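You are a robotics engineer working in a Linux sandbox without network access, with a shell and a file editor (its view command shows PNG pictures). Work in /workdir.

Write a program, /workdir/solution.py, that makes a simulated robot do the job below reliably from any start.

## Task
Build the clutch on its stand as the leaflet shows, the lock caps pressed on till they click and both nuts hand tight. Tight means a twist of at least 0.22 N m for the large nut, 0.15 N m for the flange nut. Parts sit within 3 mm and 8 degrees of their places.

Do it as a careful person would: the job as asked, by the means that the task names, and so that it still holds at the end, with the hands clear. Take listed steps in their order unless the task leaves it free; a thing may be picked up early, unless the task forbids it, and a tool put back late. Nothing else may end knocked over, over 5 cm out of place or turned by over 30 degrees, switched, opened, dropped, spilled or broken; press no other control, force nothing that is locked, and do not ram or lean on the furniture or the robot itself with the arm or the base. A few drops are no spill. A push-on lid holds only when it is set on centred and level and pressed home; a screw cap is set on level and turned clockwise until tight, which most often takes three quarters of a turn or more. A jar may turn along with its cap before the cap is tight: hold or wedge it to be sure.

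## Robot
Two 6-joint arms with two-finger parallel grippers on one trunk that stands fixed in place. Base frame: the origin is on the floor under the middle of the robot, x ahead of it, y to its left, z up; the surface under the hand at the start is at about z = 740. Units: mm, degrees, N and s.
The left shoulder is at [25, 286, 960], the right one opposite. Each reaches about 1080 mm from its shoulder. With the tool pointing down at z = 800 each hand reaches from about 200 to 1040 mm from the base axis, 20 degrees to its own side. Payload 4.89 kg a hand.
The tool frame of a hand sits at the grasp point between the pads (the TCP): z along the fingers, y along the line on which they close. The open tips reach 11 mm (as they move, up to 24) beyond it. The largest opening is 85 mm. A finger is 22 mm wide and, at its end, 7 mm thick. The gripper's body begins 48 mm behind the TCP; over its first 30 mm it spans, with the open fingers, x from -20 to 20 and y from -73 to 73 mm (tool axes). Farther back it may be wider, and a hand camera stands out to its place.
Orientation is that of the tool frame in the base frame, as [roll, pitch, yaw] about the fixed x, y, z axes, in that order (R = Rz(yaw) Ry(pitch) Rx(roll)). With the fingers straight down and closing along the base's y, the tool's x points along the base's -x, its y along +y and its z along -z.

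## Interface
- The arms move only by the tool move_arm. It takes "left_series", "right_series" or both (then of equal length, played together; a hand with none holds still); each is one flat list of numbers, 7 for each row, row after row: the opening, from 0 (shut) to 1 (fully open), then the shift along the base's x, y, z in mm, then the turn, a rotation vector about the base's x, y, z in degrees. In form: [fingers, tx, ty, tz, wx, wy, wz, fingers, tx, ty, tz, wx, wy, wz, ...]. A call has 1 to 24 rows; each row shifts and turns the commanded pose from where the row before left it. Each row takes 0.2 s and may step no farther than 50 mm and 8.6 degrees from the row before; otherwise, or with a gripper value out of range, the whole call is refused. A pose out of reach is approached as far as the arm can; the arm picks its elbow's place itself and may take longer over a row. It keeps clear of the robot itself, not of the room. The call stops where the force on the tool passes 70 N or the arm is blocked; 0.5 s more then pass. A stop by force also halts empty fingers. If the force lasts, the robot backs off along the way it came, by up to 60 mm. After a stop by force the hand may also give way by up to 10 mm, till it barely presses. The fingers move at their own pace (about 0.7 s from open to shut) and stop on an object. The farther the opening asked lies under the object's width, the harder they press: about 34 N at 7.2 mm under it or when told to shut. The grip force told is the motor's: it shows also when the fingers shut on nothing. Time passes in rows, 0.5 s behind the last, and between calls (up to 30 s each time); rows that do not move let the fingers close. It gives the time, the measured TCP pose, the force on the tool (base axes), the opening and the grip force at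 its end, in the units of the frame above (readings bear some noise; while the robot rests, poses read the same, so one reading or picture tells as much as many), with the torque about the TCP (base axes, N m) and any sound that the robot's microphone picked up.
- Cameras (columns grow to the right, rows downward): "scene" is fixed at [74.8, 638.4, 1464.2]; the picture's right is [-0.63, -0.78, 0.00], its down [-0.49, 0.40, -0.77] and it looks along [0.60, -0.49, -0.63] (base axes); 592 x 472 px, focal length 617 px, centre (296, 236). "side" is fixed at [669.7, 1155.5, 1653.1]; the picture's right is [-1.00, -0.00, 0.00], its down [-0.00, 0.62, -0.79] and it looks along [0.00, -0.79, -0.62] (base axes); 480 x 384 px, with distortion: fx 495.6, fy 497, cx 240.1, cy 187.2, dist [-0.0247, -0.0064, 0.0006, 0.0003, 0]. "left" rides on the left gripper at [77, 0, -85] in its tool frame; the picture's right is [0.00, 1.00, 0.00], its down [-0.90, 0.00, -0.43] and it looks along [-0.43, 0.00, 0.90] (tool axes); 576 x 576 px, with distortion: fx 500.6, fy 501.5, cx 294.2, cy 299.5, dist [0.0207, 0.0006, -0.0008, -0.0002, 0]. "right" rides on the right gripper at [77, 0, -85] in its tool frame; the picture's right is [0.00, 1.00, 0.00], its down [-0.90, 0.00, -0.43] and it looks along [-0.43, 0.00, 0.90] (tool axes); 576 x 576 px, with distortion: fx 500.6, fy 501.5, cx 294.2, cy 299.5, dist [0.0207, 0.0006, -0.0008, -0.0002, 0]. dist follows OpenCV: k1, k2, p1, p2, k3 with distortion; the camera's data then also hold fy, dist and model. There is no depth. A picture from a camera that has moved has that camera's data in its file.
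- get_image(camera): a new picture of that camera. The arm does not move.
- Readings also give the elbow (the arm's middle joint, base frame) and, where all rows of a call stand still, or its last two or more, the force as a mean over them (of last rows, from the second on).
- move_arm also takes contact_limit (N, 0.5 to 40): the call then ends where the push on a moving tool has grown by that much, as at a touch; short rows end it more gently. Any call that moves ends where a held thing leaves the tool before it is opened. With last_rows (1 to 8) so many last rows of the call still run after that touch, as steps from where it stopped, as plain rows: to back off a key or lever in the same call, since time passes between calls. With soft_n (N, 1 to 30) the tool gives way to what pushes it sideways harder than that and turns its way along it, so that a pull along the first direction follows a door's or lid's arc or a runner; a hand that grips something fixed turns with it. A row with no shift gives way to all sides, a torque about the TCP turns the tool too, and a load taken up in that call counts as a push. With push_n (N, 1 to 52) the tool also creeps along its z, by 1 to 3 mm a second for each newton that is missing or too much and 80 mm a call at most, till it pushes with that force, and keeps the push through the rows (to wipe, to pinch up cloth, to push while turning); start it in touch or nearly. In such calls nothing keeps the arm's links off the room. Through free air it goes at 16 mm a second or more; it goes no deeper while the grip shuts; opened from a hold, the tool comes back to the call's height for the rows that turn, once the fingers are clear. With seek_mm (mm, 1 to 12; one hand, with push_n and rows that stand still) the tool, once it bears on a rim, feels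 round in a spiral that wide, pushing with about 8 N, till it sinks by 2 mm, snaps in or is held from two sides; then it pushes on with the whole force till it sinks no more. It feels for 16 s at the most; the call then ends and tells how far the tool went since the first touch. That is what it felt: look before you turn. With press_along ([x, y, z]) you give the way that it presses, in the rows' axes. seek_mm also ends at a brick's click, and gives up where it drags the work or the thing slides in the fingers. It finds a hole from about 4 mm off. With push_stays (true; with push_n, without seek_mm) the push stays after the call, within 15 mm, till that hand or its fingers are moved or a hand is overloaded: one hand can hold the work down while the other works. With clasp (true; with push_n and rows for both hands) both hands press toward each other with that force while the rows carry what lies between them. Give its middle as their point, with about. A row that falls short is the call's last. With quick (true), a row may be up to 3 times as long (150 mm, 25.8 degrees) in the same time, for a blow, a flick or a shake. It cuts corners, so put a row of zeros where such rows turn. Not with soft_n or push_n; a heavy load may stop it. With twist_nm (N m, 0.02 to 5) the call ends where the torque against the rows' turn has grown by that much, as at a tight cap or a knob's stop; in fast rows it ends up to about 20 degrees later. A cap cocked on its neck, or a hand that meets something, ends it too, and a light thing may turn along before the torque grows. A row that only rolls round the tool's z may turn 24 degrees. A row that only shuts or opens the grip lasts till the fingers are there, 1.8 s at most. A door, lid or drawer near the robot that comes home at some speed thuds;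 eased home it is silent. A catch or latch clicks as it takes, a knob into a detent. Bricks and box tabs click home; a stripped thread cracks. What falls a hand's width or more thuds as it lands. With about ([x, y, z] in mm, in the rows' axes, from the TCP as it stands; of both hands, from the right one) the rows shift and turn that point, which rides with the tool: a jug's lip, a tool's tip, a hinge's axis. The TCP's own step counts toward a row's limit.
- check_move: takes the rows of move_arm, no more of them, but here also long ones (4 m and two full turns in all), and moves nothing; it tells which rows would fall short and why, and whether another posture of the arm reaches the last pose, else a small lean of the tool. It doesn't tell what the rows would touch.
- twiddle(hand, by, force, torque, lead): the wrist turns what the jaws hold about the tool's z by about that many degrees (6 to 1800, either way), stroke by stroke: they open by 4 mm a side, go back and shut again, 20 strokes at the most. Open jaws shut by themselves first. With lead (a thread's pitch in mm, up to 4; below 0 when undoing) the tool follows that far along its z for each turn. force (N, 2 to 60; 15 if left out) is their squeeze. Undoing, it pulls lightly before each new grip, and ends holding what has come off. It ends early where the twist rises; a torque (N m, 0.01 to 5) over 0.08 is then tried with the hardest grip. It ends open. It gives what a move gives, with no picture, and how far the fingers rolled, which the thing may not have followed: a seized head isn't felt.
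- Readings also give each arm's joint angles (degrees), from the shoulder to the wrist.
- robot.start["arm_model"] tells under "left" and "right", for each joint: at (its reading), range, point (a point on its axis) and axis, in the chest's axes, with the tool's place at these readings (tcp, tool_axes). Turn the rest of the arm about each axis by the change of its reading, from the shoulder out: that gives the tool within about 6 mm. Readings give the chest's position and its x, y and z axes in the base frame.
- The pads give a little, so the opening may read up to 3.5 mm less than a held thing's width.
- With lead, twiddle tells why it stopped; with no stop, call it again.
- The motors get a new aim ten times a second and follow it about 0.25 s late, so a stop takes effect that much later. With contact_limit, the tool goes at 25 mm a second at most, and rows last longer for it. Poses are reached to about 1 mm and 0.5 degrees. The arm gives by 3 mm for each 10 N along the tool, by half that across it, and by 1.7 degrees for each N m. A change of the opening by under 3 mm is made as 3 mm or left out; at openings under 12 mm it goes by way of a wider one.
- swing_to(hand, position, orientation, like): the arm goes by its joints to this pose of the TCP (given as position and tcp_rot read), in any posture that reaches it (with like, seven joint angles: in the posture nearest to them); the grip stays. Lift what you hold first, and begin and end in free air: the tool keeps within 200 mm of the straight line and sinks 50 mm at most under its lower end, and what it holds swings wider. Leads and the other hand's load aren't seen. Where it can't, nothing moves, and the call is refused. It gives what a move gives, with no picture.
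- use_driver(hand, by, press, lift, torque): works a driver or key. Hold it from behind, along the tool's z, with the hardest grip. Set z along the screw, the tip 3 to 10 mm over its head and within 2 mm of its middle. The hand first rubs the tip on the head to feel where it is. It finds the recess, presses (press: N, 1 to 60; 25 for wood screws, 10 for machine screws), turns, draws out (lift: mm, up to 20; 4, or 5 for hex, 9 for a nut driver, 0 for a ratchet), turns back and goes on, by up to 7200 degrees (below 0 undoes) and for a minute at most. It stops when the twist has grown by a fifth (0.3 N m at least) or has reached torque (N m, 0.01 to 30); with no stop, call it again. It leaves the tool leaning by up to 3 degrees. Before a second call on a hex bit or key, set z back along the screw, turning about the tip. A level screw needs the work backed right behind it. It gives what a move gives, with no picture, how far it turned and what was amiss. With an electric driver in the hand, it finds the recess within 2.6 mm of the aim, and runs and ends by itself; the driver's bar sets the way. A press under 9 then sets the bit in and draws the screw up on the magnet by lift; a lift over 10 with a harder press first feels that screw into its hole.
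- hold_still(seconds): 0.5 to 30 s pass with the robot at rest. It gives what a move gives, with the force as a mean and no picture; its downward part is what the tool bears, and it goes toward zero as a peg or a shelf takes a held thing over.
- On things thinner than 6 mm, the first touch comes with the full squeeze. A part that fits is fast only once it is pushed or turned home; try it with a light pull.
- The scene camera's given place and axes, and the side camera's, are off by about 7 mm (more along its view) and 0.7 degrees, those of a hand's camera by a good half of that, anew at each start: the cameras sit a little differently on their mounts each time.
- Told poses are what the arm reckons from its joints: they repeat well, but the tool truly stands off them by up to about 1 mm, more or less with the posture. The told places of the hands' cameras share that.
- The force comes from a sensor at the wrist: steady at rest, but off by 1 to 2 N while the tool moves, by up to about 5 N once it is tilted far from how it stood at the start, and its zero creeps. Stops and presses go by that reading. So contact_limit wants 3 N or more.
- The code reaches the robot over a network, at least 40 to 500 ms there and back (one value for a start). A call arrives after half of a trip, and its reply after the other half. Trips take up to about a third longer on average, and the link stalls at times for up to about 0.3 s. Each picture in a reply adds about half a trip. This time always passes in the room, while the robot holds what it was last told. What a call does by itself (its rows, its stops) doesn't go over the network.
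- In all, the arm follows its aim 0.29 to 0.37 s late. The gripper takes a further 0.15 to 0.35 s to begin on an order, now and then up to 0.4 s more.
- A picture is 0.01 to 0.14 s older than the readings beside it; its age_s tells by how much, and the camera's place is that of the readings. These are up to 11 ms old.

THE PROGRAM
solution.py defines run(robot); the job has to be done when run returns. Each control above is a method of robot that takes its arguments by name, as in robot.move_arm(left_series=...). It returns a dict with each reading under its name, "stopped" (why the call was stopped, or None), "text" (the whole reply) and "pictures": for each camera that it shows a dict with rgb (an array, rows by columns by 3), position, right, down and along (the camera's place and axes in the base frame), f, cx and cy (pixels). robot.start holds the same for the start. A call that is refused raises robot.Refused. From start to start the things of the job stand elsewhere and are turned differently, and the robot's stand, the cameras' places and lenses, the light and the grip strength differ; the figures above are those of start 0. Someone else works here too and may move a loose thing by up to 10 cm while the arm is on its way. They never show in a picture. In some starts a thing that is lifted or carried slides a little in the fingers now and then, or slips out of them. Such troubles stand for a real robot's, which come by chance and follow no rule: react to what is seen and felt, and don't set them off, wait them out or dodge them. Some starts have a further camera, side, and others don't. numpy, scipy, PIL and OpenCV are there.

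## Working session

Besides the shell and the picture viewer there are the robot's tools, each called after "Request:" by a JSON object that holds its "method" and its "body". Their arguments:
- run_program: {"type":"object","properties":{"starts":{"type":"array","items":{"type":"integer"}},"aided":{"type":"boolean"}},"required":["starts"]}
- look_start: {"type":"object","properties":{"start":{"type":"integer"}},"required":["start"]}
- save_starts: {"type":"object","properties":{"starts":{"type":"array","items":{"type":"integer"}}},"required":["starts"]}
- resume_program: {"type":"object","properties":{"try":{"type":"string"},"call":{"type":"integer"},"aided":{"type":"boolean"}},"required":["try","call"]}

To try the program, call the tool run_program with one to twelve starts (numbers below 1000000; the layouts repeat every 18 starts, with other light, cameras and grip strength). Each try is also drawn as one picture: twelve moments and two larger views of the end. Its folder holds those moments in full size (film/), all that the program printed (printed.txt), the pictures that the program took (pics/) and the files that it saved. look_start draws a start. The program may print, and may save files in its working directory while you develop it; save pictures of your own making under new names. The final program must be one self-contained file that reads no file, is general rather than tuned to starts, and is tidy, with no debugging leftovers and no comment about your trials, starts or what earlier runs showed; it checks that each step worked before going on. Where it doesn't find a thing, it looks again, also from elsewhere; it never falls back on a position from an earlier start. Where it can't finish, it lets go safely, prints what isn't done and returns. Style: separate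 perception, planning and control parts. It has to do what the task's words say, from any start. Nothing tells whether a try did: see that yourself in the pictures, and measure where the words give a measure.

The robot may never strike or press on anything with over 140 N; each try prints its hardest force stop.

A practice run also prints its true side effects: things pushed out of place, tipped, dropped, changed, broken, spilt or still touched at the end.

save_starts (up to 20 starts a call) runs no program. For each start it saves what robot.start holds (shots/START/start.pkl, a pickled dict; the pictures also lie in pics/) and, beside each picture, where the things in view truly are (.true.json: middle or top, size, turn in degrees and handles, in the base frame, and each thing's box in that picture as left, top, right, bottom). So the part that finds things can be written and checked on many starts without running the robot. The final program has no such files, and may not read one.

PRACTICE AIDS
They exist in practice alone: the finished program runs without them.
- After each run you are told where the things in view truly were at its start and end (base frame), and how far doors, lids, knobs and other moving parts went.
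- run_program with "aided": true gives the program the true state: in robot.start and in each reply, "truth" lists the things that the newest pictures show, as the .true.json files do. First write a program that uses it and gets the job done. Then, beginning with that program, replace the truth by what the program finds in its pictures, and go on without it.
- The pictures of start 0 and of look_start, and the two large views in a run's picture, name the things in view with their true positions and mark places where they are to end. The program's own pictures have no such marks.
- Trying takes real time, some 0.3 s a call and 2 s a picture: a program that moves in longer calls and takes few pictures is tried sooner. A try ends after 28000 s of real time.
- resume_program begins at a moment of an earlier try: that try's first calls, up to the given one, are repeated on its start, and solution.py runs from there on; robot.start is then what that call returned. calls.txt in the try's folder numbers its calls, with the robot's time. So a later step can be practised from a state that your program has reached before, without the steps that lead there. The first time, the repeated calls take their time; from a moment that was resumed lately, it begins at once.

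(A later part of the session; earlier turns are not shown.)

```bash
cd /workdir; cat src/32_finding.py src/40_reach.py
```

```text
# ======================================================================================
# Perception: finding the stand, the boards and the parts
# ======================================================================================

FAINT, LIKELY, SURE = 0.38, 0.46, 0.55  # scores from which a body is kept in mind, believed in, and trusted


def best(bodies):
    return max(bodies, key=lambda body: body.evidence)


def overhead(view, level):
    """Points 1 mm apart on a level under the view, as rows and columns, and their pixels."""
    height, width = view.rgb.shape[:2]
    middle = view.on_level(view.middle, level)
    corners = np.clip(view.on_level([(0, 0), (width, 0), (0, height), (width, height)], level), middle - 350, middle + 350)
    low, high = np.floor(corners.min(0)), np.floor(corners.max(0))
    points = grid(low, high, 1.0, level).reshape(int(high[0] - low[0]), -1, 3)
    return points, view.project(points)


@cache
def spot_filter(kind):
    """Gives about 1 on a lone patch with the footprint of the kind, however that is turned."""
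    shape = kind.shape
    radius = length(flat(shape.skin - shape.centre)).max()
    size = int(1.15 * radius + 5)
    circles = shape.centre + polar(np.arange(2 * size)[:, None], np.arange(0, 360, 5))
    cover = np.isfinite(shape.span(circles)[1]).mean(1)
    distance = np.hypot(*np.mgrid[-size:size + 1, -size:size + 1])
    inner, outer = cover[np.round(distance).astype(int)], (distance > radius + 1.5) & (distance <= size)
    return np.float32((inner - outer * inner.sum() / outer.sum()) / (inner ** 2).sum())


class Patches:
    """What a view shows, from above, once the known bodies are painted out."""

    def __init__(self, view, level, known):
        self.view = view
        self.points, self.pixels = overhead(view, level)
        self.open = np.pad(np.ones(np.array(view.rgb.shape[:2]) - 2, np.uint8), 1)
        self.masks = {colour: mask * self.open for colour, mask in view.colours.items()}
        for body in [*view.fingers, *known]:
            self.paint_out(body)

    def paint_out(self, body):
        steel = body.shape.skin[:, 2] > {STAND: 21.5, PLATE: 3.5}.get(body.kind, np.inf)
        for points, colour in ((body.skin, body.kind.colour), (body.skin[steel], "grey")):
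            cover, radius = np.zeros_like(self.open), int(2 * self.view.scale(body.centre)) + 1
            for u, v in np.unique(np.int32(self.view.project(points)), axis=0):
                cv2.circle(cover, (int(u), int(v)), radius, 1, -1)
            for name in [colour] if colour else TINTS:
                self.masks[name][cover > 0] = 0

    def spots(self, kind):
        """Places that look like the kind, each with a measure of that."""
        mask = np.float32(sample(self.masks[kind.colour], self.pixels, cv2.INTER_NEAREST))
        likeness = cv2.GaussianBlur(cv2.filter2D(mask, -1, spot_filter(kind), borderType=cv2.BORDER_CONSTANT), (0, 0), 1)
        peaks = (likeness > 0.3) & (likeness == ndimage.maximum_filter(likeness, int(kind.shape.radius) + 3))
        return zip(likeness[peaks], self.points[peaks])


def ways_to_lie(kind, rest):
    """The orientations in which the kind looks different when it lies in one of its rests."""
    period = kind.period if rest % 180 == 0 else 180 if kind.reversible and rest == 90 else 360
    step = np.clip(400 / kind.shape.radius, 7.5, 15 if kind.period else 30)
    return [turn(Z * yaw) @ turn(X * rest) for yaw in np.arange(0, max(period, 1), step)]


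def find_stand(view, level):
    """The stand, if the view shows it."""
    spots = sorted(Patches(view, level + 20, []).spots(STAND), key=lambda spot: -spot[0])
    for _, point in spots[:3]:
        guess = slide(Body(STAND, Pose(point - 20 * Z)), view, 30)
        stand = fit(guess, [view], belief=Belief(guess.pose, (20, 20, 10), (1, 1, 1)), reaches=(12, 8, 5, 3, 2, 1.5))
        if stand.score > FAINT:
            return stand.at(Pose(stand.pose.p))
    return None


def fit_level(body, views, others=(), spread=(10, 3), reaches=(12, 8, 5, 3, 2, 1.5)):
    """Fits a body that stands on the bench; `spread` is the doubt of its place and yaw."""
    belief = Belief(body.pose, (spread[0], spread[0], 0.01), (0.003, 0.003, spread[1]))
    return fit(body, views, others, belief, reaches)


def fit_in_hand(body, view, tool, carried):
    """Fits a held part. One view tells little of a small one's distance and tilt, so these are kept unless it has slid."""
    large = body.shape.radius > 30
    reaches = (10, 6, 4, 2.5, 1.5) if large else (4, 2.5, 1.5)
    kept = Belief(body.pose, (1.5, 0.3, 1 if large else 0.01), (2, 2, 2) if large else (0.01, 0.01, 2), tool.R)
    seen = fit(body, [view], (), kept, reaches)
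    if carried:
        guesses = [body.pose.turned(tool.R[:, 1] * pitch, tool @ (Z * 20)).moved(-Z * sunk)
                   for sunk in (0, 2, 4, 7) for pitch in (0, -10, 10)]
        loose = Belief(body.pose, (1, 0.3, 5), (4, 10, 4) if large else (0.01, 2, 2), tool.R)
        slid = max((fit(body.at(guess), [view], (), loose, reaches) for guess in guesses), key=lambda fitted: fitted.score)
        if slid.score > seen.score + (0.1 if length(seen.centre - body.centre) < 0.8 else -0.03):
            seen = slid
    return seen if seen.score > 0.3 else body


def find_board(view, level):
    """The rough pose of the largest board in the view."""
    points, pixels = overhead(view, level + 9)
    wood = sample(np.pad(view.colours["wood"][1:-1, 1:-1], 1), pixels, cv2.INTER_NEAREST)
    labels, count = ndimage.label(cv2.morphologyEx(wood, cv2.MORPH_OPEN, np.ones((9, 9))))
    if not count:
        return None
    patch = points[labels == 1 + np.argmax(np.bincount(labels.ravel())[1:])]
    middle = flat(patch.min(0) + patch.max(0)) / 2 + Z * level
    guess = max((slide(Body(BOARDS[0], upright(middle, yaw)), view, 50) for yaw in np.arange(-30, 31, 1.5)),
                key=lambda body: body.score)
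    board = fit_level(guess, [view])
    return board if board.score > 0.25 else None


class Scene:
    """What is known to stand on the bench: the stand with what is built on it, the boards, and loose parts."""

    def __init__(self, stand):
        self.level = stand.pose.p[2]
        self.built, self.boards, self.loose = [stand], [], []
        self.refuted = []   # parts that a close look did not bear out
        self.lost = []      # parts that have fallen or were moved, where they were last known

    @property
    def stand(self):
        return self.built[0]

    def frame(self, kind=STAND):
        """The foot of the stand's or the plate's axis, turned as the plate is."""
        plate = self.built[:2][-1]
        return upright(flat((plate if kind is PLATE else self.stand).pose.p) + Z * self.level, plate.pose.yaw)

    def bodies(self, without=None):
        return [body for body in self.built + self.boards + self.loose if body is not without]

    def parts(self, kind):
        return sorted((body for body in self.loose if body.kind is kind), key=lambda body: -body.score)

    def on_the_stand(self, point):
        return length(flat(point - self.stand.centre)) < 80

    def trusted(self):
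        return [body for body in self.loose if body.score > SURE]

    def wanting(self, kind):
        return sum(body.kind is kind for body in self.built + self.trusted()) < kind.count

    def forget(self, *bodies):
        self.loose = [body for body in self.loose if body not in bodies]

    @property
    def area(self):
        """The outline of the boards and the stand: there is bench under it and nothing foreign in it."""
        rim = self.stand.pose.p + polar(75, np.arange(0, 360, 20))
        return hull(np.vstack([rim] + [board.pose @ BOARD_CORNERS for board in self.boards]))

    def ground(self, points, loose=()):
        """The height of the bench, a board, the clutch or one of the loose parts under each point."""
        tops = [body.pose.p[2] + 0.2 + body.shape.span(body.pose.local(points))[1]
                for body in [*self.built, *self.boards, *loose]]
        return np.maximum(np.max(tops, 0), self.level)

    def landing(self, view, point, height):
        """Where the line of sight to the point comes down to a height over the ground."""
        levels = self.level + height + np.arange(90, -1, -1.0)
        line = view.pose.p + np.outer((levels - view.pose.p[2]) / (point - view.pose.p)[2], point - view.pose.p)
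        ground = np.median(self.ground(line[:, None] + polar(6, np.arange(0, 360, 45))), 1)
        return line[np.argmax(levels - height <= ground + 0.5)]

    def settled(self, body):
        """The body as it would come to rest if it were lowered on to the ground."""
        arms, gaps = body.skin - body.centre, body.skin[:, 2] - self.ground(body.skin)
        rest = linprog([0, 0, 1], -np.c_[arms[:, :2], np.ones(len(arms))], gaps, bounds=[(-0.5, 0.5)] * 2 + [(None, None)])
        return body.at(body.pose.turned(swing(Z, Z - flat(rest.x)), body.centre).moved(Z * rest.x[2]))

    def grounded(self, body):
        """A spring's thin wire tells its height poorly: one that seems to float a little is lowered."""
        gap = (body.skin[:, 2] - self.ground(body.skin)).min()
        return body.at(body.pose.moved(-Z * gap)) if body.kind is SPRING and 0 < gap < 3 else body

    def credit(self, body):
        """How far a find can be believed: less among foreign things, and for a cap among the letters of a label."""
        offsets = [abs(board.pose.local(body.centre) - LABEL_MIDDLE) for board in self.boards]
        if body.kind is CAP and any(np.all(offset < LABEL_HALF + 8) for offset in offsets):
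            return 0.7
        return np.interp(inside(self.area, [body.centre])[0], (-42, -28), (0.75, 1))

    def recognise(self, kind, centre, views, hints=()):
        """The best pose of a part whose middle is about at centre; the first view shows it best."""
        span, firsts, guesses = 3 + 0.25 * kind.shape.radius, [], []
        for rest in kind.rests:
            slid = [slide(centred(kind, centre, R), views[0], span) for R in ways_to_lie(kind, rest)]
            first, *second = sorted(slid, key=lambda body: -body.score)[:2]
            firsts.append(first)
            guesses += [first, *second]
            if rest % 180:
                guesses.append(first.at(first.pose.turned(Z * 180, first.centre)))
            else:
                guesses.append(slide(self.settled(first), views[0], span))
        others = [other for other in self.built + self.boards + self.trusted()
                  if other.near(guesses[0], 60) and not (other in self.loose and other.clashes(guesses[0]))]
        reaches = [reach for reach in (11, 8, 6, 4, 2.5, 1.5) if reach < 5 * views[0].scale(centre)]

        def fitted(guess, shift, twist, reaches=reaches[-4:]):
            body = fit(guess, views, others, Belief(guess.pose, shift, twist), reaches).tidied()
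            core = body.pose @ body.shape.core + 1.5 * Z
            body.score *= 1 - np.any([core[:, 2] < self.level] + [other.contains(core) for other in others], 0).mean()
            body.score *= self.credit(body)
            return body

        found = best([fitted(guess, (8, 8, 4), (10, 10, 10), reaches) for guess in guesses]
                     + [fitted(guess, (8, 8, 0.1), (0.05, 0.05, 10), reaches) for guess in firsts]
                     + [fitted(hint, (2, 2, 2), (5, 5, 5)) for hint in hints])
        axis = max((Z, -Z, unit(flat(found.pose.axis))), key=lambda axis: axis @ found.pose.axis)
        level = fitted(found.at(found.pose.turned(swing(found.pose.axis, axis), found.centre)), (2, 2, 2), (0.003, 0.003, 5))
        return level if level.score > found.score - 0.02 else found

    def track_clutch(self, views, others=()):
        """Follows the clutch if it has moved a little."""
        frame = self.frame()
        group = Group([body.at(frame.inverse() @ body.pose) for body in self.built])
        spread = (4, 3 if len(self.built) > 1 else 0.003)
        seen = fit_level(Body(Kind("clutch", group), frame), views, others, spread, (10, 6, 4, 2.5, 1.5))
        if seen.score > FAINT:
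            change = upright(flat(seen.pose.p) + Z * self.level, seen.pose.yaw) @ frame.inverse()
            self.built = [body.at(change @ body.pose) for body in self.built]

    def refit_plate(self, views):
        """Measures the plate anew, which may have turned along with its nut."""
        plate = self.built.pop()
        seen = self.recognise(PLATE, plate.centre, views, [plate])
        self.built.append(seen if seen.score > FAINT else plate)

    def review(self, views):
        """Measures the boards and the loose parts that the views show anew, and forgets parts that are gone."""
        for k, board in enumerate(self.boards):
            seen = fit_level(board, views, self.loose, (0.3, 0.1), (4, 2.5, 1.5))
            self.boards[k] = seen if seen.score > FAINT else board
        for body in sorted(self.loose, key=lambda body: -body.shape.radius):
            others, core = self.bodies(body), body.pose @ body.shape.core[:60]
            clear = [view for view in views if view.shows(core, [b for b in others if b.near(body, 30)], 15).mean() > 0.8]
            if clear:
                belief = Belief(body.pose, (3, 3, 1.5), (5, 5, 5)) if clear[1:] else Belief(body.pose, (3, 3, 0.01), (0.01, 0.01, 5))
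                seen = fit(body, clear, others, belief, (9, 6, 4, 2.5, 1.5))
                self.forget(body)
                if seen.score > FAINT:
                    self.loose.append(seen)
                elif body.score > SURE:
                    self.lost.append(body)

    def search(self, views, kinds=PARTS, bar=FAINT):
        """Looks in the views for the parts that are not accounted for. Returns all that might be one."""
        kinds = [kind for kind in kinds if self.wanting(kind)]
        maps = [Patches(view, self.level + 15, self.built + self.trusted()) for view in views if kinds]
        area, leads = self.area, []
        for kind in kinds:
            height = np.ptp(kind.shape.box[:, 2]) / 2
            spots = [(likeness + min(0, inside(area, [point])[0] + 40) / 300, point, patches.view)
                     for patches in maps for likeness, point in patches.spots(kind)]
            spots += [(0.5, board.pose @ (x, y, 9 + top + height), view) for board in self.boards for view in views
                      for owner, x, y, (_, top), *_ in PEGS[board.kind.name] if owner is kind and kind.count == 1]
            tried, found = [], []
            for likeness, point, view in sorted(spots, key=lambda spot: -spot[0]):
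                enough = sum(body.score > SURE for body in found + self.parts(kind)) >= kind.count
                if likeness < 0.1 or len(tried) >= (kind.count if enough else 4 * kind.count) + 2:
                    break
                centre = self.landing(view, point, height)
                fresh = all(length(centre - other) > 0.6 * kind.shape.radius for other in tried)
                if fresh and view.shows(centre[None], border=20)[0]:
                    tried.append(centre)
                    seeing = [view] + [v for v in views if v is not view and v.shows(centre[None])[0]]
                    found.append(self.recognise(kind, centre, seeing))
                    found[-1].score *= min(1.0, 0.8 + 0.5 * likeness)
            for body in sorted((body for body in found if body.score > bar), key=lambda body: -body.score):
                leads.append(body)
                if self.admit(body) and body.score > SURE and kind.shape.radius > 20:
                    for patches in maps:
                        patches.paint_out(body)
        return leads

    def comb_clutch(self, views, kind):
        """Looks for a part on the clutch by its edges alone, since its colour may not stand out there."""
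        points = grid(self.stand.centre - 55, self.stand.centre + 55, 5.5 + 0.45 * kind.shape.radius)
        points = points[length(flat(points - self.stand.centre)) < 55]
        points[:, 2] = np.median(self.ground(points[:, None] + polar(5, np.arange(0, 360, 72))), 1)
        found = []
        for centre in points + Z * np.ptp(kind.shape.box[:, 2]) / 2:
            seeing = [view for view in views if view.shows(centre[None], self.built)[0]]
            found += [self.recognise(kind, centre, seeing)] if seeing else []
        for body in sorted(found, key=lambda body: -body.evidence):
            plain = any(view.shows(body.pose @ body.shape.core, self.built).mean() > 0.7 for view in views)
            if plain and body.centre[2] < self.level + 85 and self.admit(body):
                return [body]
        return []

    def is_refuted(self, body):
        return any(other.kind is body.kind and length(other.centre - body.centre) < 8 for other in self.refuted)

    def admit(self, body):
        """Takes a body in, unless a close look has refuted it, or better ones claim its place or make up its count."""
        rivals = [other for other in self.loose if other.clashes(body)]
        room = body.kind.count - 1 - sum(member.kind is body.kind for member in self.built)
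        rivals += [other for other in self.parts(body.kind) if other not in rivals][room:]
        if body.score > max([LIKELY if self.is_refuted(body) else FAINT] + [other.score for other in rivals]) \
                and not any(member.clashes(body) for member in self.built):
            self.forget(*rivals)
            self.loose.append(body)
        return body in self.loose
# ======================================================================================
# Planning: what an arm can reach
# ======================================================================================

DOWN = np.diag([-1.0, 1.0, -1.0])


def hand_turn(yaw, lean=(0, 0, 0)):
    """The orientation of a tool that points down, with its camera looking toward yaw, and then leans."""
    return turn(lean) @ turn(Z * yaw) @ DOWN


def yaw_and_lean(tool):
    lean = swing(-Z, tool.axis)
    return bearing(turn(-lean) @ -tool.R[:, 0]), lean


@dataclass
class Posture:
    heading: float      # of the plane in which the arm bends
    roll: float         # of the last joint
    bend: float         # of the joint before it
    span: float         # from the shoulder to the wrist
    joints: np.ndarray  # elbow, wrist, and the two corners from there to the hand


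class Reach:
    """The kinematics of one arm in closed form."""

    def __init__(self, model, chest):
        points, tcp = chest @ model["point"], chest @ model["tcp"]
        axes = np.array(model["axis"]) @ chest.R.T
        in_plane = points - np.outer((points - points[0]) @ axes[1], axes[1])
        self.shoulder = points[0]
        self.offset = (points[6] - points[0]) @ axes[1]
        self.upper, self.fore = length(in_plane[3] - in_plane[0]), length(in_plane[4] - in_plane[3])
        self.hand = abs((points[5] - tcp) @ axes[6])
        self.wrist = abs((points[6] - points[5]) @ axes[5])

    def posture(self, tool):
        corner = tool.p - self.hand * tool.axis
        out = flat(corner - self.shoulder)
        heading = bearing(out) - np.degrees(np.arcsin(np.clip(self.offset / length(out), -1, 1)))
        across = polar(1, heading + 90)
        link = unit(np.cross(tool.axis, across))
        wrist = corner - self.wrist * link - self.offset * across
        span = length(wrist - self.shoulder)
        rise = np.arccos(np.clip((self.upper ** 2 + span ** 2 - self.fore ** 2) / (2 * self.upper * span), -1, 1))
        elbow = self.shoulder + turn(-across * np.degrees(rise)) @ unit(wrist - self.shoulder) * self.upper
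        roll = np.degrees(np.arctan2(-link @ tool.R[:, 1], -link @ tool.R[:, 0]))
        bend = np.degrees(np.arccos(np.clip(across @ tool.axis, -1, 1)))
        return Posture(heading, roll, bend, span, np.array([elbow, wrist, corner - self.wrist * link, corner]))

    def allows(self, tool):
        posture = self.posture(tool)
        return (160 < posture.span < self.upper + self.fore - 8 and abs(posture.roll) < 173
                and 20 < posture.bend < 160)

    def unwound(self, tool):
        """Yaw and lean of the tool, with the yaw counted the way the last joint can turn to it."""
        yaw, lean = yaw_and_lean(tool)
        posture = self.posture(tool)
        near = posture.heading + posture.roll
        return near + wrap(yaw - near), lean

    def path(self, start, goal, stride, twist=np.inf):
        """Evenly spaced poses from start to goal, less than a stride and a twist apart."""
        (yaw, lean), (end_yaw, end_lean) = self.unwound(start), self.unwound(goal)
        count = int(max(length(goal.p - start.p) / stride, (abs(end_yaw - yaw) + length(end_lean - lean)) / twist)) + 1
        return [Pose(start.p + share * (goal.p - start.p),
                     hand_turn(yaw + share * (end_yaw - yaw), lean + share * (end_lean - lean)))
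                for share in np.linspace(0, 1, count + 1)]
```

```bash
cd /workdir; cat src/42_planner.py src/50_control.py
```

```text
# ======================================================================================
# Planning: where to put the hand to look, to take hold, to seat a part and to set it down
# ======================================================================================

PAD_HALF, PAD_HEIGHT, TIP_THICKNESS = 11.0, 38.0, 6.6
# How far a finger stands out behind its pad, and from which height over its tip.
FINGER_PROFILE = np.array([(6.6, 0), (6.7, 4.5), (12.5, 5), (12.6, 30), (14.5, 38), (21.6, 43), (30, 48), (34, 55)]).T
# How much wider than the part the fingers open, how far they keep from other things, and the cost of that.
CLEARANCES = ((10, 2.5, 0), (6, 1.5, 2), (4, 0.6, 5))
RELEASE_GAP = 4.0
STANDOFF = 35.0     # how far before a grasp the hand stops for a last look
ROUGH_LEVEL = 740.0
STRAY = 100.0       # how far someone may have moved a loose thing
CLOSE, MIDDLING, FAR = 180.0, 330.0, 480.0   # distances to look from
LOOK_HEIGHT, TRAVEL_HEIGHT = 130.0, 165.0   # of the TCP over the bench, at least
CELL = 2.0  # of the map of free ground


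def cells_of(points, cells):
    """The row and column of the cell under each point."""
    index = np.round((points - cells[0, 0]) / CELL).astype(int)
    return tuple(np.clip(index[..., k], 0, cells.shape[k] - 1) for k in (0, 1))


def depths(points, tool, width, gap, margin):
    """How far the hand must draw back to clear each point while it opens from width to width + gap."""
    x, y, z = tool.local(points).T
    aside, radius = abs(x) - margin, np.hypot(x, y) - margin
    rise = np.interp(abs(y) - (width + gap) / 2 - margin, *FINGER_PROFILE, right=np.inf)
    rise = np.maximum(rise, np.where((aside > PAD_HALF) | (abs(y) < width / 2 - 0.1), PAD_HEIGHT, 0))
    fingers = np.where(abs(y) < min(6.5, width / 2 - 0.1), -46, tip_reach(width) - rise)
    camera = (abs(x - 50) < 52 + margin) & (abs(y) < 25 + margin)
    trunk = np.where(camera, -70, np.where(radius < 38, -78, np.where(radius < 52, -150, -np.inf)))
    return np.maximum(np.where(aside < 20, fingers, -np.inf), trunk + margin) - z


def intrusion(points, tool, width, gap, margin):
    return depths(points, tool, width, gap, margin).max(initial=-100.0)


def headroom(points, tool, width, gap, margin):
    """How far over the pose a hand that comes straight down must stop to clear the points."""
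    for height in (60, 45, 30, 20, 10, 0):
        depth = intrusion(points, tool.moved(Z * height), width, gap, margin)
        if depth > 0:
            return height + depth
    return depth


@dataclass
class Grasp:
    part: Body
    tool: Pose
    width: float
    gap: float
    spare: float    # how much less deep would do
    cost: float

    @property
    def held(self):
        """The part in the tool frame."""
        return self.part.at(self.tool.inverse() @ self.part.pose)


class Planner:
    """Chooses poses for one arm among the things of the scene."""

    def __init__(self, reach, scene=None):
        self.reach, self.scene = reach, scene
        self.failed = []    # poses in which a grasp came to nothing
        self.barred = []    # postures that the arm could not take

    @property
    def level(self):
        return self.scene.level if self.scene else ROUGH_LEVEL

    def parking(self):
        return Pose(flat(self.reach.shoulder) * (1, 0.85, 0) + (340, 0, self.level + 310), DOWN)

    def round_the_stand(self, camera, stand):
        """Poses that show the stand from different sides and in different parts of the picture."""
        heading = self.reach.posture(Pose(stand.centre, DOWN)).heading
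        for yaw, lean, distance, aside in ((100, 0, 200, 0 * X), (40, 0, 280, 50 * X), (0, 20, 200, 40 * Y),
                                           (0, -20, 210, -40 * Y), (-40, 0, 280, -50 * X), (-100, 0, 200, 0 * X)):
            tools = (self.viewing(camera, stand.centre + aside, distance, hand_turn(heading + yaw, polar(lean - less, heading + 90)))
                     for less in (0, 10, 20, 30))
            yield from islice(filter(self.reach.allows, tools), 1)

    def strain(self, tool):
        """The cost of a pose. It grows near the robot's trunk, and beyond the boards, where the room is unknown."""
        if not self.reach.allows(tool):
            return np.inf
        posture, (yaw, _) = self.reach.posture(tool), self.reach.unwound(tool)
        cost = abs(posture.roll) / 150 if abs(posture.roll) < 169 else np.inf
        cost += max(0, 210 - posture.span) / 15 + max(0, 300 - posture.joints[2:, 0].min()) / 50
        cost += 5 * sum(length(posture.joints - other.joints)[1:].max() < 60 for other in self.barred)
        if self.scene:
            middles = np.array([board.pose.p for board in self.scene.boards]
                               + [self.scene.stand.pose.p + side * 280 * Y for side in (-1, 1)][len(self.scene.boards):])
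            (_, right, _), (far, left, _) = middles.min(0) - BOARD_HALF, middles.max(0) + BOARD_HALF
            hand = [tool @ (80, 0, -85), tool @ (0, 0, -85) - polar(80, np.clip(yaw, -90, 90))]
            x, y, z = np.vstack([*hand, posture.joints, posture.joints - STANDOFF * tool.axis]).T
            beside = np.maximum(y - left, right - y)
            cost += max(0, x[0] - far, beside[0]) / 40 + max(0, beside.max() - 105) / 2 + max(0, x[2:].max() - far - 60) / 20
            cost += max(0, self.scene.level + 100 - z[2:].min()) / 2
        return cost

    def vantages(self, camera, point, distance, count):
        """Up to two poses from which the camera sees the point, from well apart."""
        heading = self.reach.posture(Pose(point, DOWN)).heading
        around = point + polar(4, np.arange(0, 360, 45), 3)
        screens = [body for body in (self.scene.bodies() if self.scene else ())
                   if 12 < length(body.centre - point) < body.shape.radius + 50]
        options = []
        for yaw in range(-100, 101, 20):
            for lean in [0 * X, *polar(12, heading + np.arange(0, 360, 90)), *polar(25, heading - np.array([0, 90, 180]))]:
                tool = self.viewing(camera, point, distance, hand_turn(heading + yaw, lean))
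                eye = tool @ camera
                hidden = np.mean(np.any([body.hides(around, eye.p) for body in screens], 0))
                cost = self.strain(tool) + length(lean) / 25 + max(0, 155 - eye.tilt) / 15 + 3 * hidden
                options += [(cost, tool, eye.axis)] if np.isfinite(cost) else []
        sets = [chosen for chosen in combinations(options, count)
                if count == 1 or chosen[0][2] @ chosen[1][2] < np.cos(np.radians(38))]
        return [tool for _, tool, _ in min(sets, key=lambda chosen: sum(cost for cost, _, _ in chosen), default=[])]

    def viewing(self, camera, point, distance, R):
        """The tool's pose with the camera aimed at the point, from at least that far."""
        sight = R @ camera.axis
        tool = Pose(point - R @ camera.p - sight * distance, R)
        return tool.moved(sight * max(0, self.level + LOOK_HEIGHT - tool.p[2]) / sight[2])

    def obstacles(self, point, without=None, radius=140, firm=False):
        """Points on what a hand near the point may meet. The eyes of a loose spring are not firm: they dip."""
        skins = [body.skin[abs(body.shape.skin[:, 0]) < 13] if firm and body.kind is SPRING and body in self.scene.loose
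                 else body.skin for body in self.scene.bodies(without)]
        points = np.vstack([grid(point - 70, point + 70, 4.0, self.scene.level), *skins])
        away = length(flat(points - point))
        return points[(away < radius) & (points[:, 2] - point[2] > 0.25 * away - 25)]

    def grasps(self, part):
        """The ways to take hold of the part, best first."""
        foot = part.skin[part.skin[:, 2] < part.skin[:, 2].min() + 0.3]
        sunk = np.clip(np.median(self.scene.ground(foot) - foot[:, 2]), 0, 2)
        every, firm = (self.obstacles(part.centre, part, 125 + part.shape.radius, firm) - Z * sunk for firm in (False, True))
        frame, found = part.pose, []
        if part.kind is SPRING:
            frame = frame @ Pose(R=turn(-X * bearing(frame.R[2, :0:-1])))
        for grip in part.kind.grips:
            at, across = frame @ grip.at, frame.R @ grip.across
            own = part.skin[abs((part.skin - at) @ across) > grip.width / 2 + 1.5]
            for R in self.approaches(across, part.pose.axis):
                slant = 1 - (R[:, 2] @ frame.axis) ** 2
                depth, least, play = (upright + (lying - upright) * slant for upright, lying in (
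                    (grip.depth, 4.5), (grip.least, 2), (grip.play, max(grip.play, 11.5))))
                deepest = Pose(at, R) @ Pose(Z * (depth - tip_reach(grip.width)))
                cost = grip.cost + self.strain(deepest) + (180 - deepest.tilt) / 20
                if np.isfinite(cost) and self.reach.allows(self.lifted(deepest)):
                    found += self.fitted_in(Grasp(part, deepest, grip.width, 0, depth - least, cost), play, every, firm, own)
        for grasp in found:
            grasp.cost += 4 * sum(length(grasp.tool @ (X * 10) - tool @ (X * 10)) < 1.2 for tool in self.failed)
        return sorted(found, key=lambda grasp: grasp.cost)

    @staticmethod
    def fitted_in(ideal, play, every, firm, own):
        """Variants of a grasp that clear the obstacles: shifted along the pads, less deep, less wide open."""
        every, firm = (points[depths(points, ideal.tool, ideal.width, 10, play + 3) > -1] for points in (every, firm))
        for aside in sorted(np.arange(-(play // 1.5), play // 1.5 + 1) * 1.5, key=abs):
            tool = ideal.tool @ Pose(X * aside)
            for (gap, margin, risk), points in zip(CLEARANCES, (every, every, firm)):
                short = max(0, intrusion(points, tool, ideal.width, gap, margin) + 0.8,
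                            intrusion(own, tool, ideal.width, gap, 0) + 0.8)
                if short <= ideal.spare:
                    yield Grasp(ideal.part, tool @ Pose(-Z * short), ideal.width, gap, ideal.spare - short,
                                ideal.cost + risk + abs(aside) / 5 + 0.6 * short)
                if short == 0:
                    break

    def open_above(self, grasp):
        """Whether the hand can come straight down to the start of a grasp, and go straight up from its end."""
        points = self.obstacles(grasp.tool.p, grasp.part, 200, firm=True) - 2 * Z
        return all(headroom(points, tool, grasp.width, grasp.gap, 0.6) <= 0
                   for tool in (grasp.tool, grasp.tool @ Pose(-Z * STANDOFF)))

    @staticmethod
    def approaches(line, axis):
        """Orientations of the hand, from above, with the fingers closing along a line; the first is square to the axis."""
        for across in (line, -line):
            down = unit(across * across[2] - Z)
            R = np.stack([np.cross(across, down), across, down], 1)
            square = wrap(bearing((axis @ R)[::-2]), 180)
            for pitch in [square] + [p for p in (0, -5, 5, -10, 10, -18, 18, -30, 30) if abs(p - square) > 2]:
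                if (R @ turn(Y * pitch))[2, 2] < -0.8:
                    yield R @ turn(Y * pitch)

    def lifted(self, tool, height=TRAVEL_HEIGHT):
        return tool.moved(Z * max(0, self.level + height - tool.p[2]))

    def route(self, start, goal, held):
        """Poses on the way to the goal that carry a held part low, but clear of all that is near."""
        poses, skins = self.reach.path(start, goal, 30, 20), np.vstack([body.skin for body in self.scene.bodies()])
        radius = max(70, length(held.skin).max() + 15)
        hang = max(28, *(-(held.skin @ tool.R[2]).min() for tool in poses))

        def top(point):
            """Of what stands under the hand there, or may have been moved there."""
            strays = [np.ptp(body.skin[:, 2]) for body in self.scene.loose + self.scene.lost
                      if length(flat(body.centre - point)) < radius + body.shape.radius + STRAY]
            return skins[length(flat(skins - point)) < radius, 2].max(initial=self.level + 10 + max([15, *strays]))

        def rise(tool):
            trunk = [top(point) + 55 - point[2] for point in tool @ np.outer((-90, -170, -250), Z)]
            return max(top(tool.p) + hang - tool.p[2], *trunk) + 10

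        heights = ndimage.maximum_filter([tool.p[2] + rise(tool) for tool in poses], 3)
        return [tool.moved(Z * max(0, height - tool.p[2])) for tool, height in zip(poses, heights)]

    def to_seat(self, grasps, step):
        """The best of the grasps with which the part can go on, and how it is then turned against its seat."""
        seat = self.scene.frame(step.host) @ step.seat
        points, lowest, choice = self.obstacles(seat @ step.kind.shape.centre), np.inf, None
        spins = range(0, 360, 15 if step.kind is PLATE or step.thread else step.kind.period or 15)
        for grasp in grasps:
            held = grasp.held.pose
            slant = min(held.tilt, 180 - held.tilt)
            if grasp.cost + slant / 8 >= lowest - 1 or slant > 33 or step.thread and slant + length(held.p[:2]) > 0.5:
                continue
            for spin, roll in product(spins, step.rolls):
                twist = Pose(R=turn(Z * spin) @ turn(X * roll))
                tool = seat @ twist @ held.inverse()
                cost = grasp.cost + slant / 8 + abs(roll) / 20 + (self.strain(tool) if tool.tilt > 140 else np.inf)
                if step.thread:
                    cost += (160 - self.reach.posture(tool).roll) / 60
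                if cost < lowest and self.reach.allows(self.lifted(tool)):
                    room = headroom(points, tool, grasp.width, RELEASE_GAP, 1.2)
                    cost += 2 * max(0, room) / step.slack
                    if room < step.slack - 0.3 and cost < lowest and self.open_above(grasp):
                        lowest, choice = cost, (grasp, twist)
        return choice

    @staticmethod
    def righting(held, width):
        """The cost and the pitch of the hand that best stand a held part up, and the TCP's height for it."""
        corners = np.array([(-PAD_HALF, 0, tip_reach(width)), (PAD_HALF, 0, tip_reach(width))])
        options = []
        for pitch in range(-33, 67, 3):
            R = hand_turn(0, Y * pitch)
            part, tips = (held.skin @ R[2]).min(), (corners @ R[2]).min() - 0.5
            tilt = Pose(R=R @ held.pose.R).tilt
            tilt = min(tilt, 180 - tilt) if held.kind.reversible else tilt
            options.append((tilt / 8 + max(0, part - tips) / 1.5 + abs(pitch) / 100, pitch, -min(part, tips)))
        return min(options)

    def free_ground(self, without):
        """Points a cell apart on the ground, as rows and columns, and how far each is from any edge, peg or part."""
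        scene, area = self.scene, self.scene.area
        points = grid(area.min(0) - CELL, area.max(0) + CELL, CELL)
        points = points.reshape(len(np.unique(points[:, 0])), -1, 3)
        points[..., 2] = heights = scene.ground(points)
        free = (ndimage.morphological_gradient(heights, 3) < 1) & (heights < scene.level + 12)
        free[free] = inside(area, points[free]) > 0
        for body in scene.loose:
            if body is not without:
                free[cells_of(body.skin, points)] = False
        return points, CELL * ndimage.distance_transform_edt(free)

    def to_set_down(self, held, width, near, without=None):
        """The pose in which the hand sets a held part down on a free spot, as upright as it can."""
        _, pitch, height = self.righting(held, width)
        points, room = self.free_ground(without)
        spots = points[::5, ::5][room[::5, ::5] > 12]
        options = []
        for yaw in range(-165, 166, 15):
            R = turn(Z * yaw) @ hand_turn(0, Y * pitch)
            footprint = (held.skin[::1 + len(held.skin) // 300] - held.centre) @ R.T
            margins = room[cells_of(spots[:, None] + footprint, points)].min(1)
            options += [(length(spot - near) / 100 + max(0, 28 - margin) / 8, spot, R)
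                        for spot, margin in zip(spots, margins) if margin > 4]
        lowest, choice = np.inf, None
        for cost, spot, R in sorted(options, key=lambda option: option[0]):
            if cost > lowest - 0.5:
                break
            tool = Pose(spot - flat(R @ held.centre) + Z * height, R)
            cost += max(self.strain(tool), self.strain(tool @ Pose(-Z * 50)))
            cost += 0.6 * (abs(self.reach.posture(tool).roll) < 25)     # so that it can be taken either way round
            if cost < lowest and self.reach.allows(self.lifted(tool)) and self.arm_is_clear(tool):
                around = self.obstacles(spot, without, 350)
                if headroom(around[around[:, 2] > spot[2] + 1], tool, width, 10, 8) < -3:
                    lowest, choice = cost, tool
        return choice

    def arm_is_clear(self, tool):
        joints = self.reach.posture(tool).joints
        return all(length(body.skin[:, None] - joints).min() > 85 for body in self.scene.built[:1] + self.scene.loose)
# ======================================================================================
# Control: one arm
# ======================================================================================

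ROW_SECONDS, ROWS_IN_A_CALL = 0.2, 24
FINEST_STEPS = np.array([[1.0], [0.5]])     # of a shift and of a turn, in the levelled axes of the scene camera


class Arm:
    """An arm with its hand and camera. `tool` is the measured pose, from which every move is reckoned."""

    def __init__(self, robot, side):
        start = robot.start
        self.robot, self.side = robot, side
        self.reach = Reach(start["arm_model"][side], Pose(start["chest position"], np.array(start["chest axes"]).T))
        self.step_axes = turn(Z * bearing(start["pictures"]["scene"]["along"]))
        self.bias = np.zeros(3)     # of the position readings against the camera's told place
        self.offset = np.zeros(3)   # of the other arm's reckoning against this one's
        self.mount = Pose()         # from the camera's told pose to its true one
        self.mat = MAT_TINT
        self.opening = FULL_OPENING
        self.heard = []
        self._take(start)
        self.rig = self.tool.inverse() @ told_pose(start["pictures"][side])

    def _take(self, reply):
        position, angles, force, torque, width = (reply[f"{self.side}_{name}"] for name in
                                                  ("position", "tcp_rot", "wrist_force", "torque", "grip_width"))
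        self.tool = Pose(position - self.bias + self.offset, Rotation.from_euler("xyz", angles, degrees=True).as_matrix())
        self.force, self.torque, self.width = np.array(force, float), np.array(torque, float), float(width)
        self.stopped = reply.get("stopped")
        if reply.get("heard"):
            self.heard.append(str(reply["heard"]))

    def _send(self, rows, **options):
        """Plays rows of a shift and a turn. Tells whether nothing stopped them."""
        for first in range(0, len(rows), ROWS_IN_A_CALL):
            series = [float(x) for row in rows[first:first + ROWS_IN_A_CALL] for x in (self.opening / FULL_OPENING, *row)]
            try:
                self._take(self.robot.move_arm(**{f"{self.side}_series": series}, **options))
            except self.robot.Refused as why:
                self.stopped = f"refused: {why}"
            if self.stopped:
                return False
        return True

    @property
    def camera(self):
        """The camera's pose in the tool frame."""
        return self.rig @ self.mount

    def look(self):
        picture = self.robot.get_image(camera=self.side)["pictures"][self.side]
        told = told_pose(picture).moved(self.offset)
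        self.tool = told @ self.rig.inverse()
        return View(picture, told, self.mount, finger_bodies(self.tool, self.width), self.mat)

    def learn_rig(self, tools, views):
        """Brings the readings and the camera's told poses to agree, from pairs of them at several yaws."""
        rows = np.vstack([np.hstack([tool.R, np.eye(3)]) for tool in tools] + [0.2 * np.eye(6)[3:]])
        gaps = np.concatenate([view.told.p - tool.p for tool, view in zip(tools, views)] + [np.zeros(3)])
        solved = np.linalg.lstsq(rows, gaps, rcond=None)[0]
        turns = Rotation.from_matrix([tool.R.T @ view.told.R for tool, view in zip(tools, views)])
        self.rig, self.bias = Pose(solved[:3], turns.mean().as_matrix()), self.bias - solved[3:]

    def _rows(self, start, goal, speed):
        """The rows that lead from start to goal."""
        poses = self.reach.path(start, goal, speed * ROW_SECONDS, 8.1)
        return [np.r_[after.p - before.p, turn_vector(after.R @ before.R.T)] for before, after in zip(poses, poses[1:])]

    def move(self, *goals, speed=200, rest=0, **options):
        """Goes through the goals and stays for `rest` rows. Tells whether nothing stopped the arm."""
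        rows = [row for start, goal in zip((self.tool, *goals), goals) for row in self._rows(start, goal, speed)]
        if rows:
            total = np.sum(rows, 0).reshape(2, 3) @ self.step_axes
            rows[-1] += ((np.round(total / FINEST_STEPS) * FINEST_STEPS - total) @ self.step_axes.T).ravel()
        return self._send(rows + [np.zeros(6)] * rest, **options)

    def shift(self, way, **options):
        return self.move(self.tool.moved(way), **options)

    def roll(self, by, step, rest=0, **options):
        """Turns the hand clockwise about its axis, by `step` in each row at most."""
        count = int(np.ceil(abs(by) / step))
        return self._send([np.r_[0, 0, 0, self.tool.axis * by / count]] * count + [np.zeros(6)] * rest, **options)

    def grip(self, opening):
        self.opening = float(np.clip(opening, 0, FULL_OPENING))
        self.move(rest=2)
```

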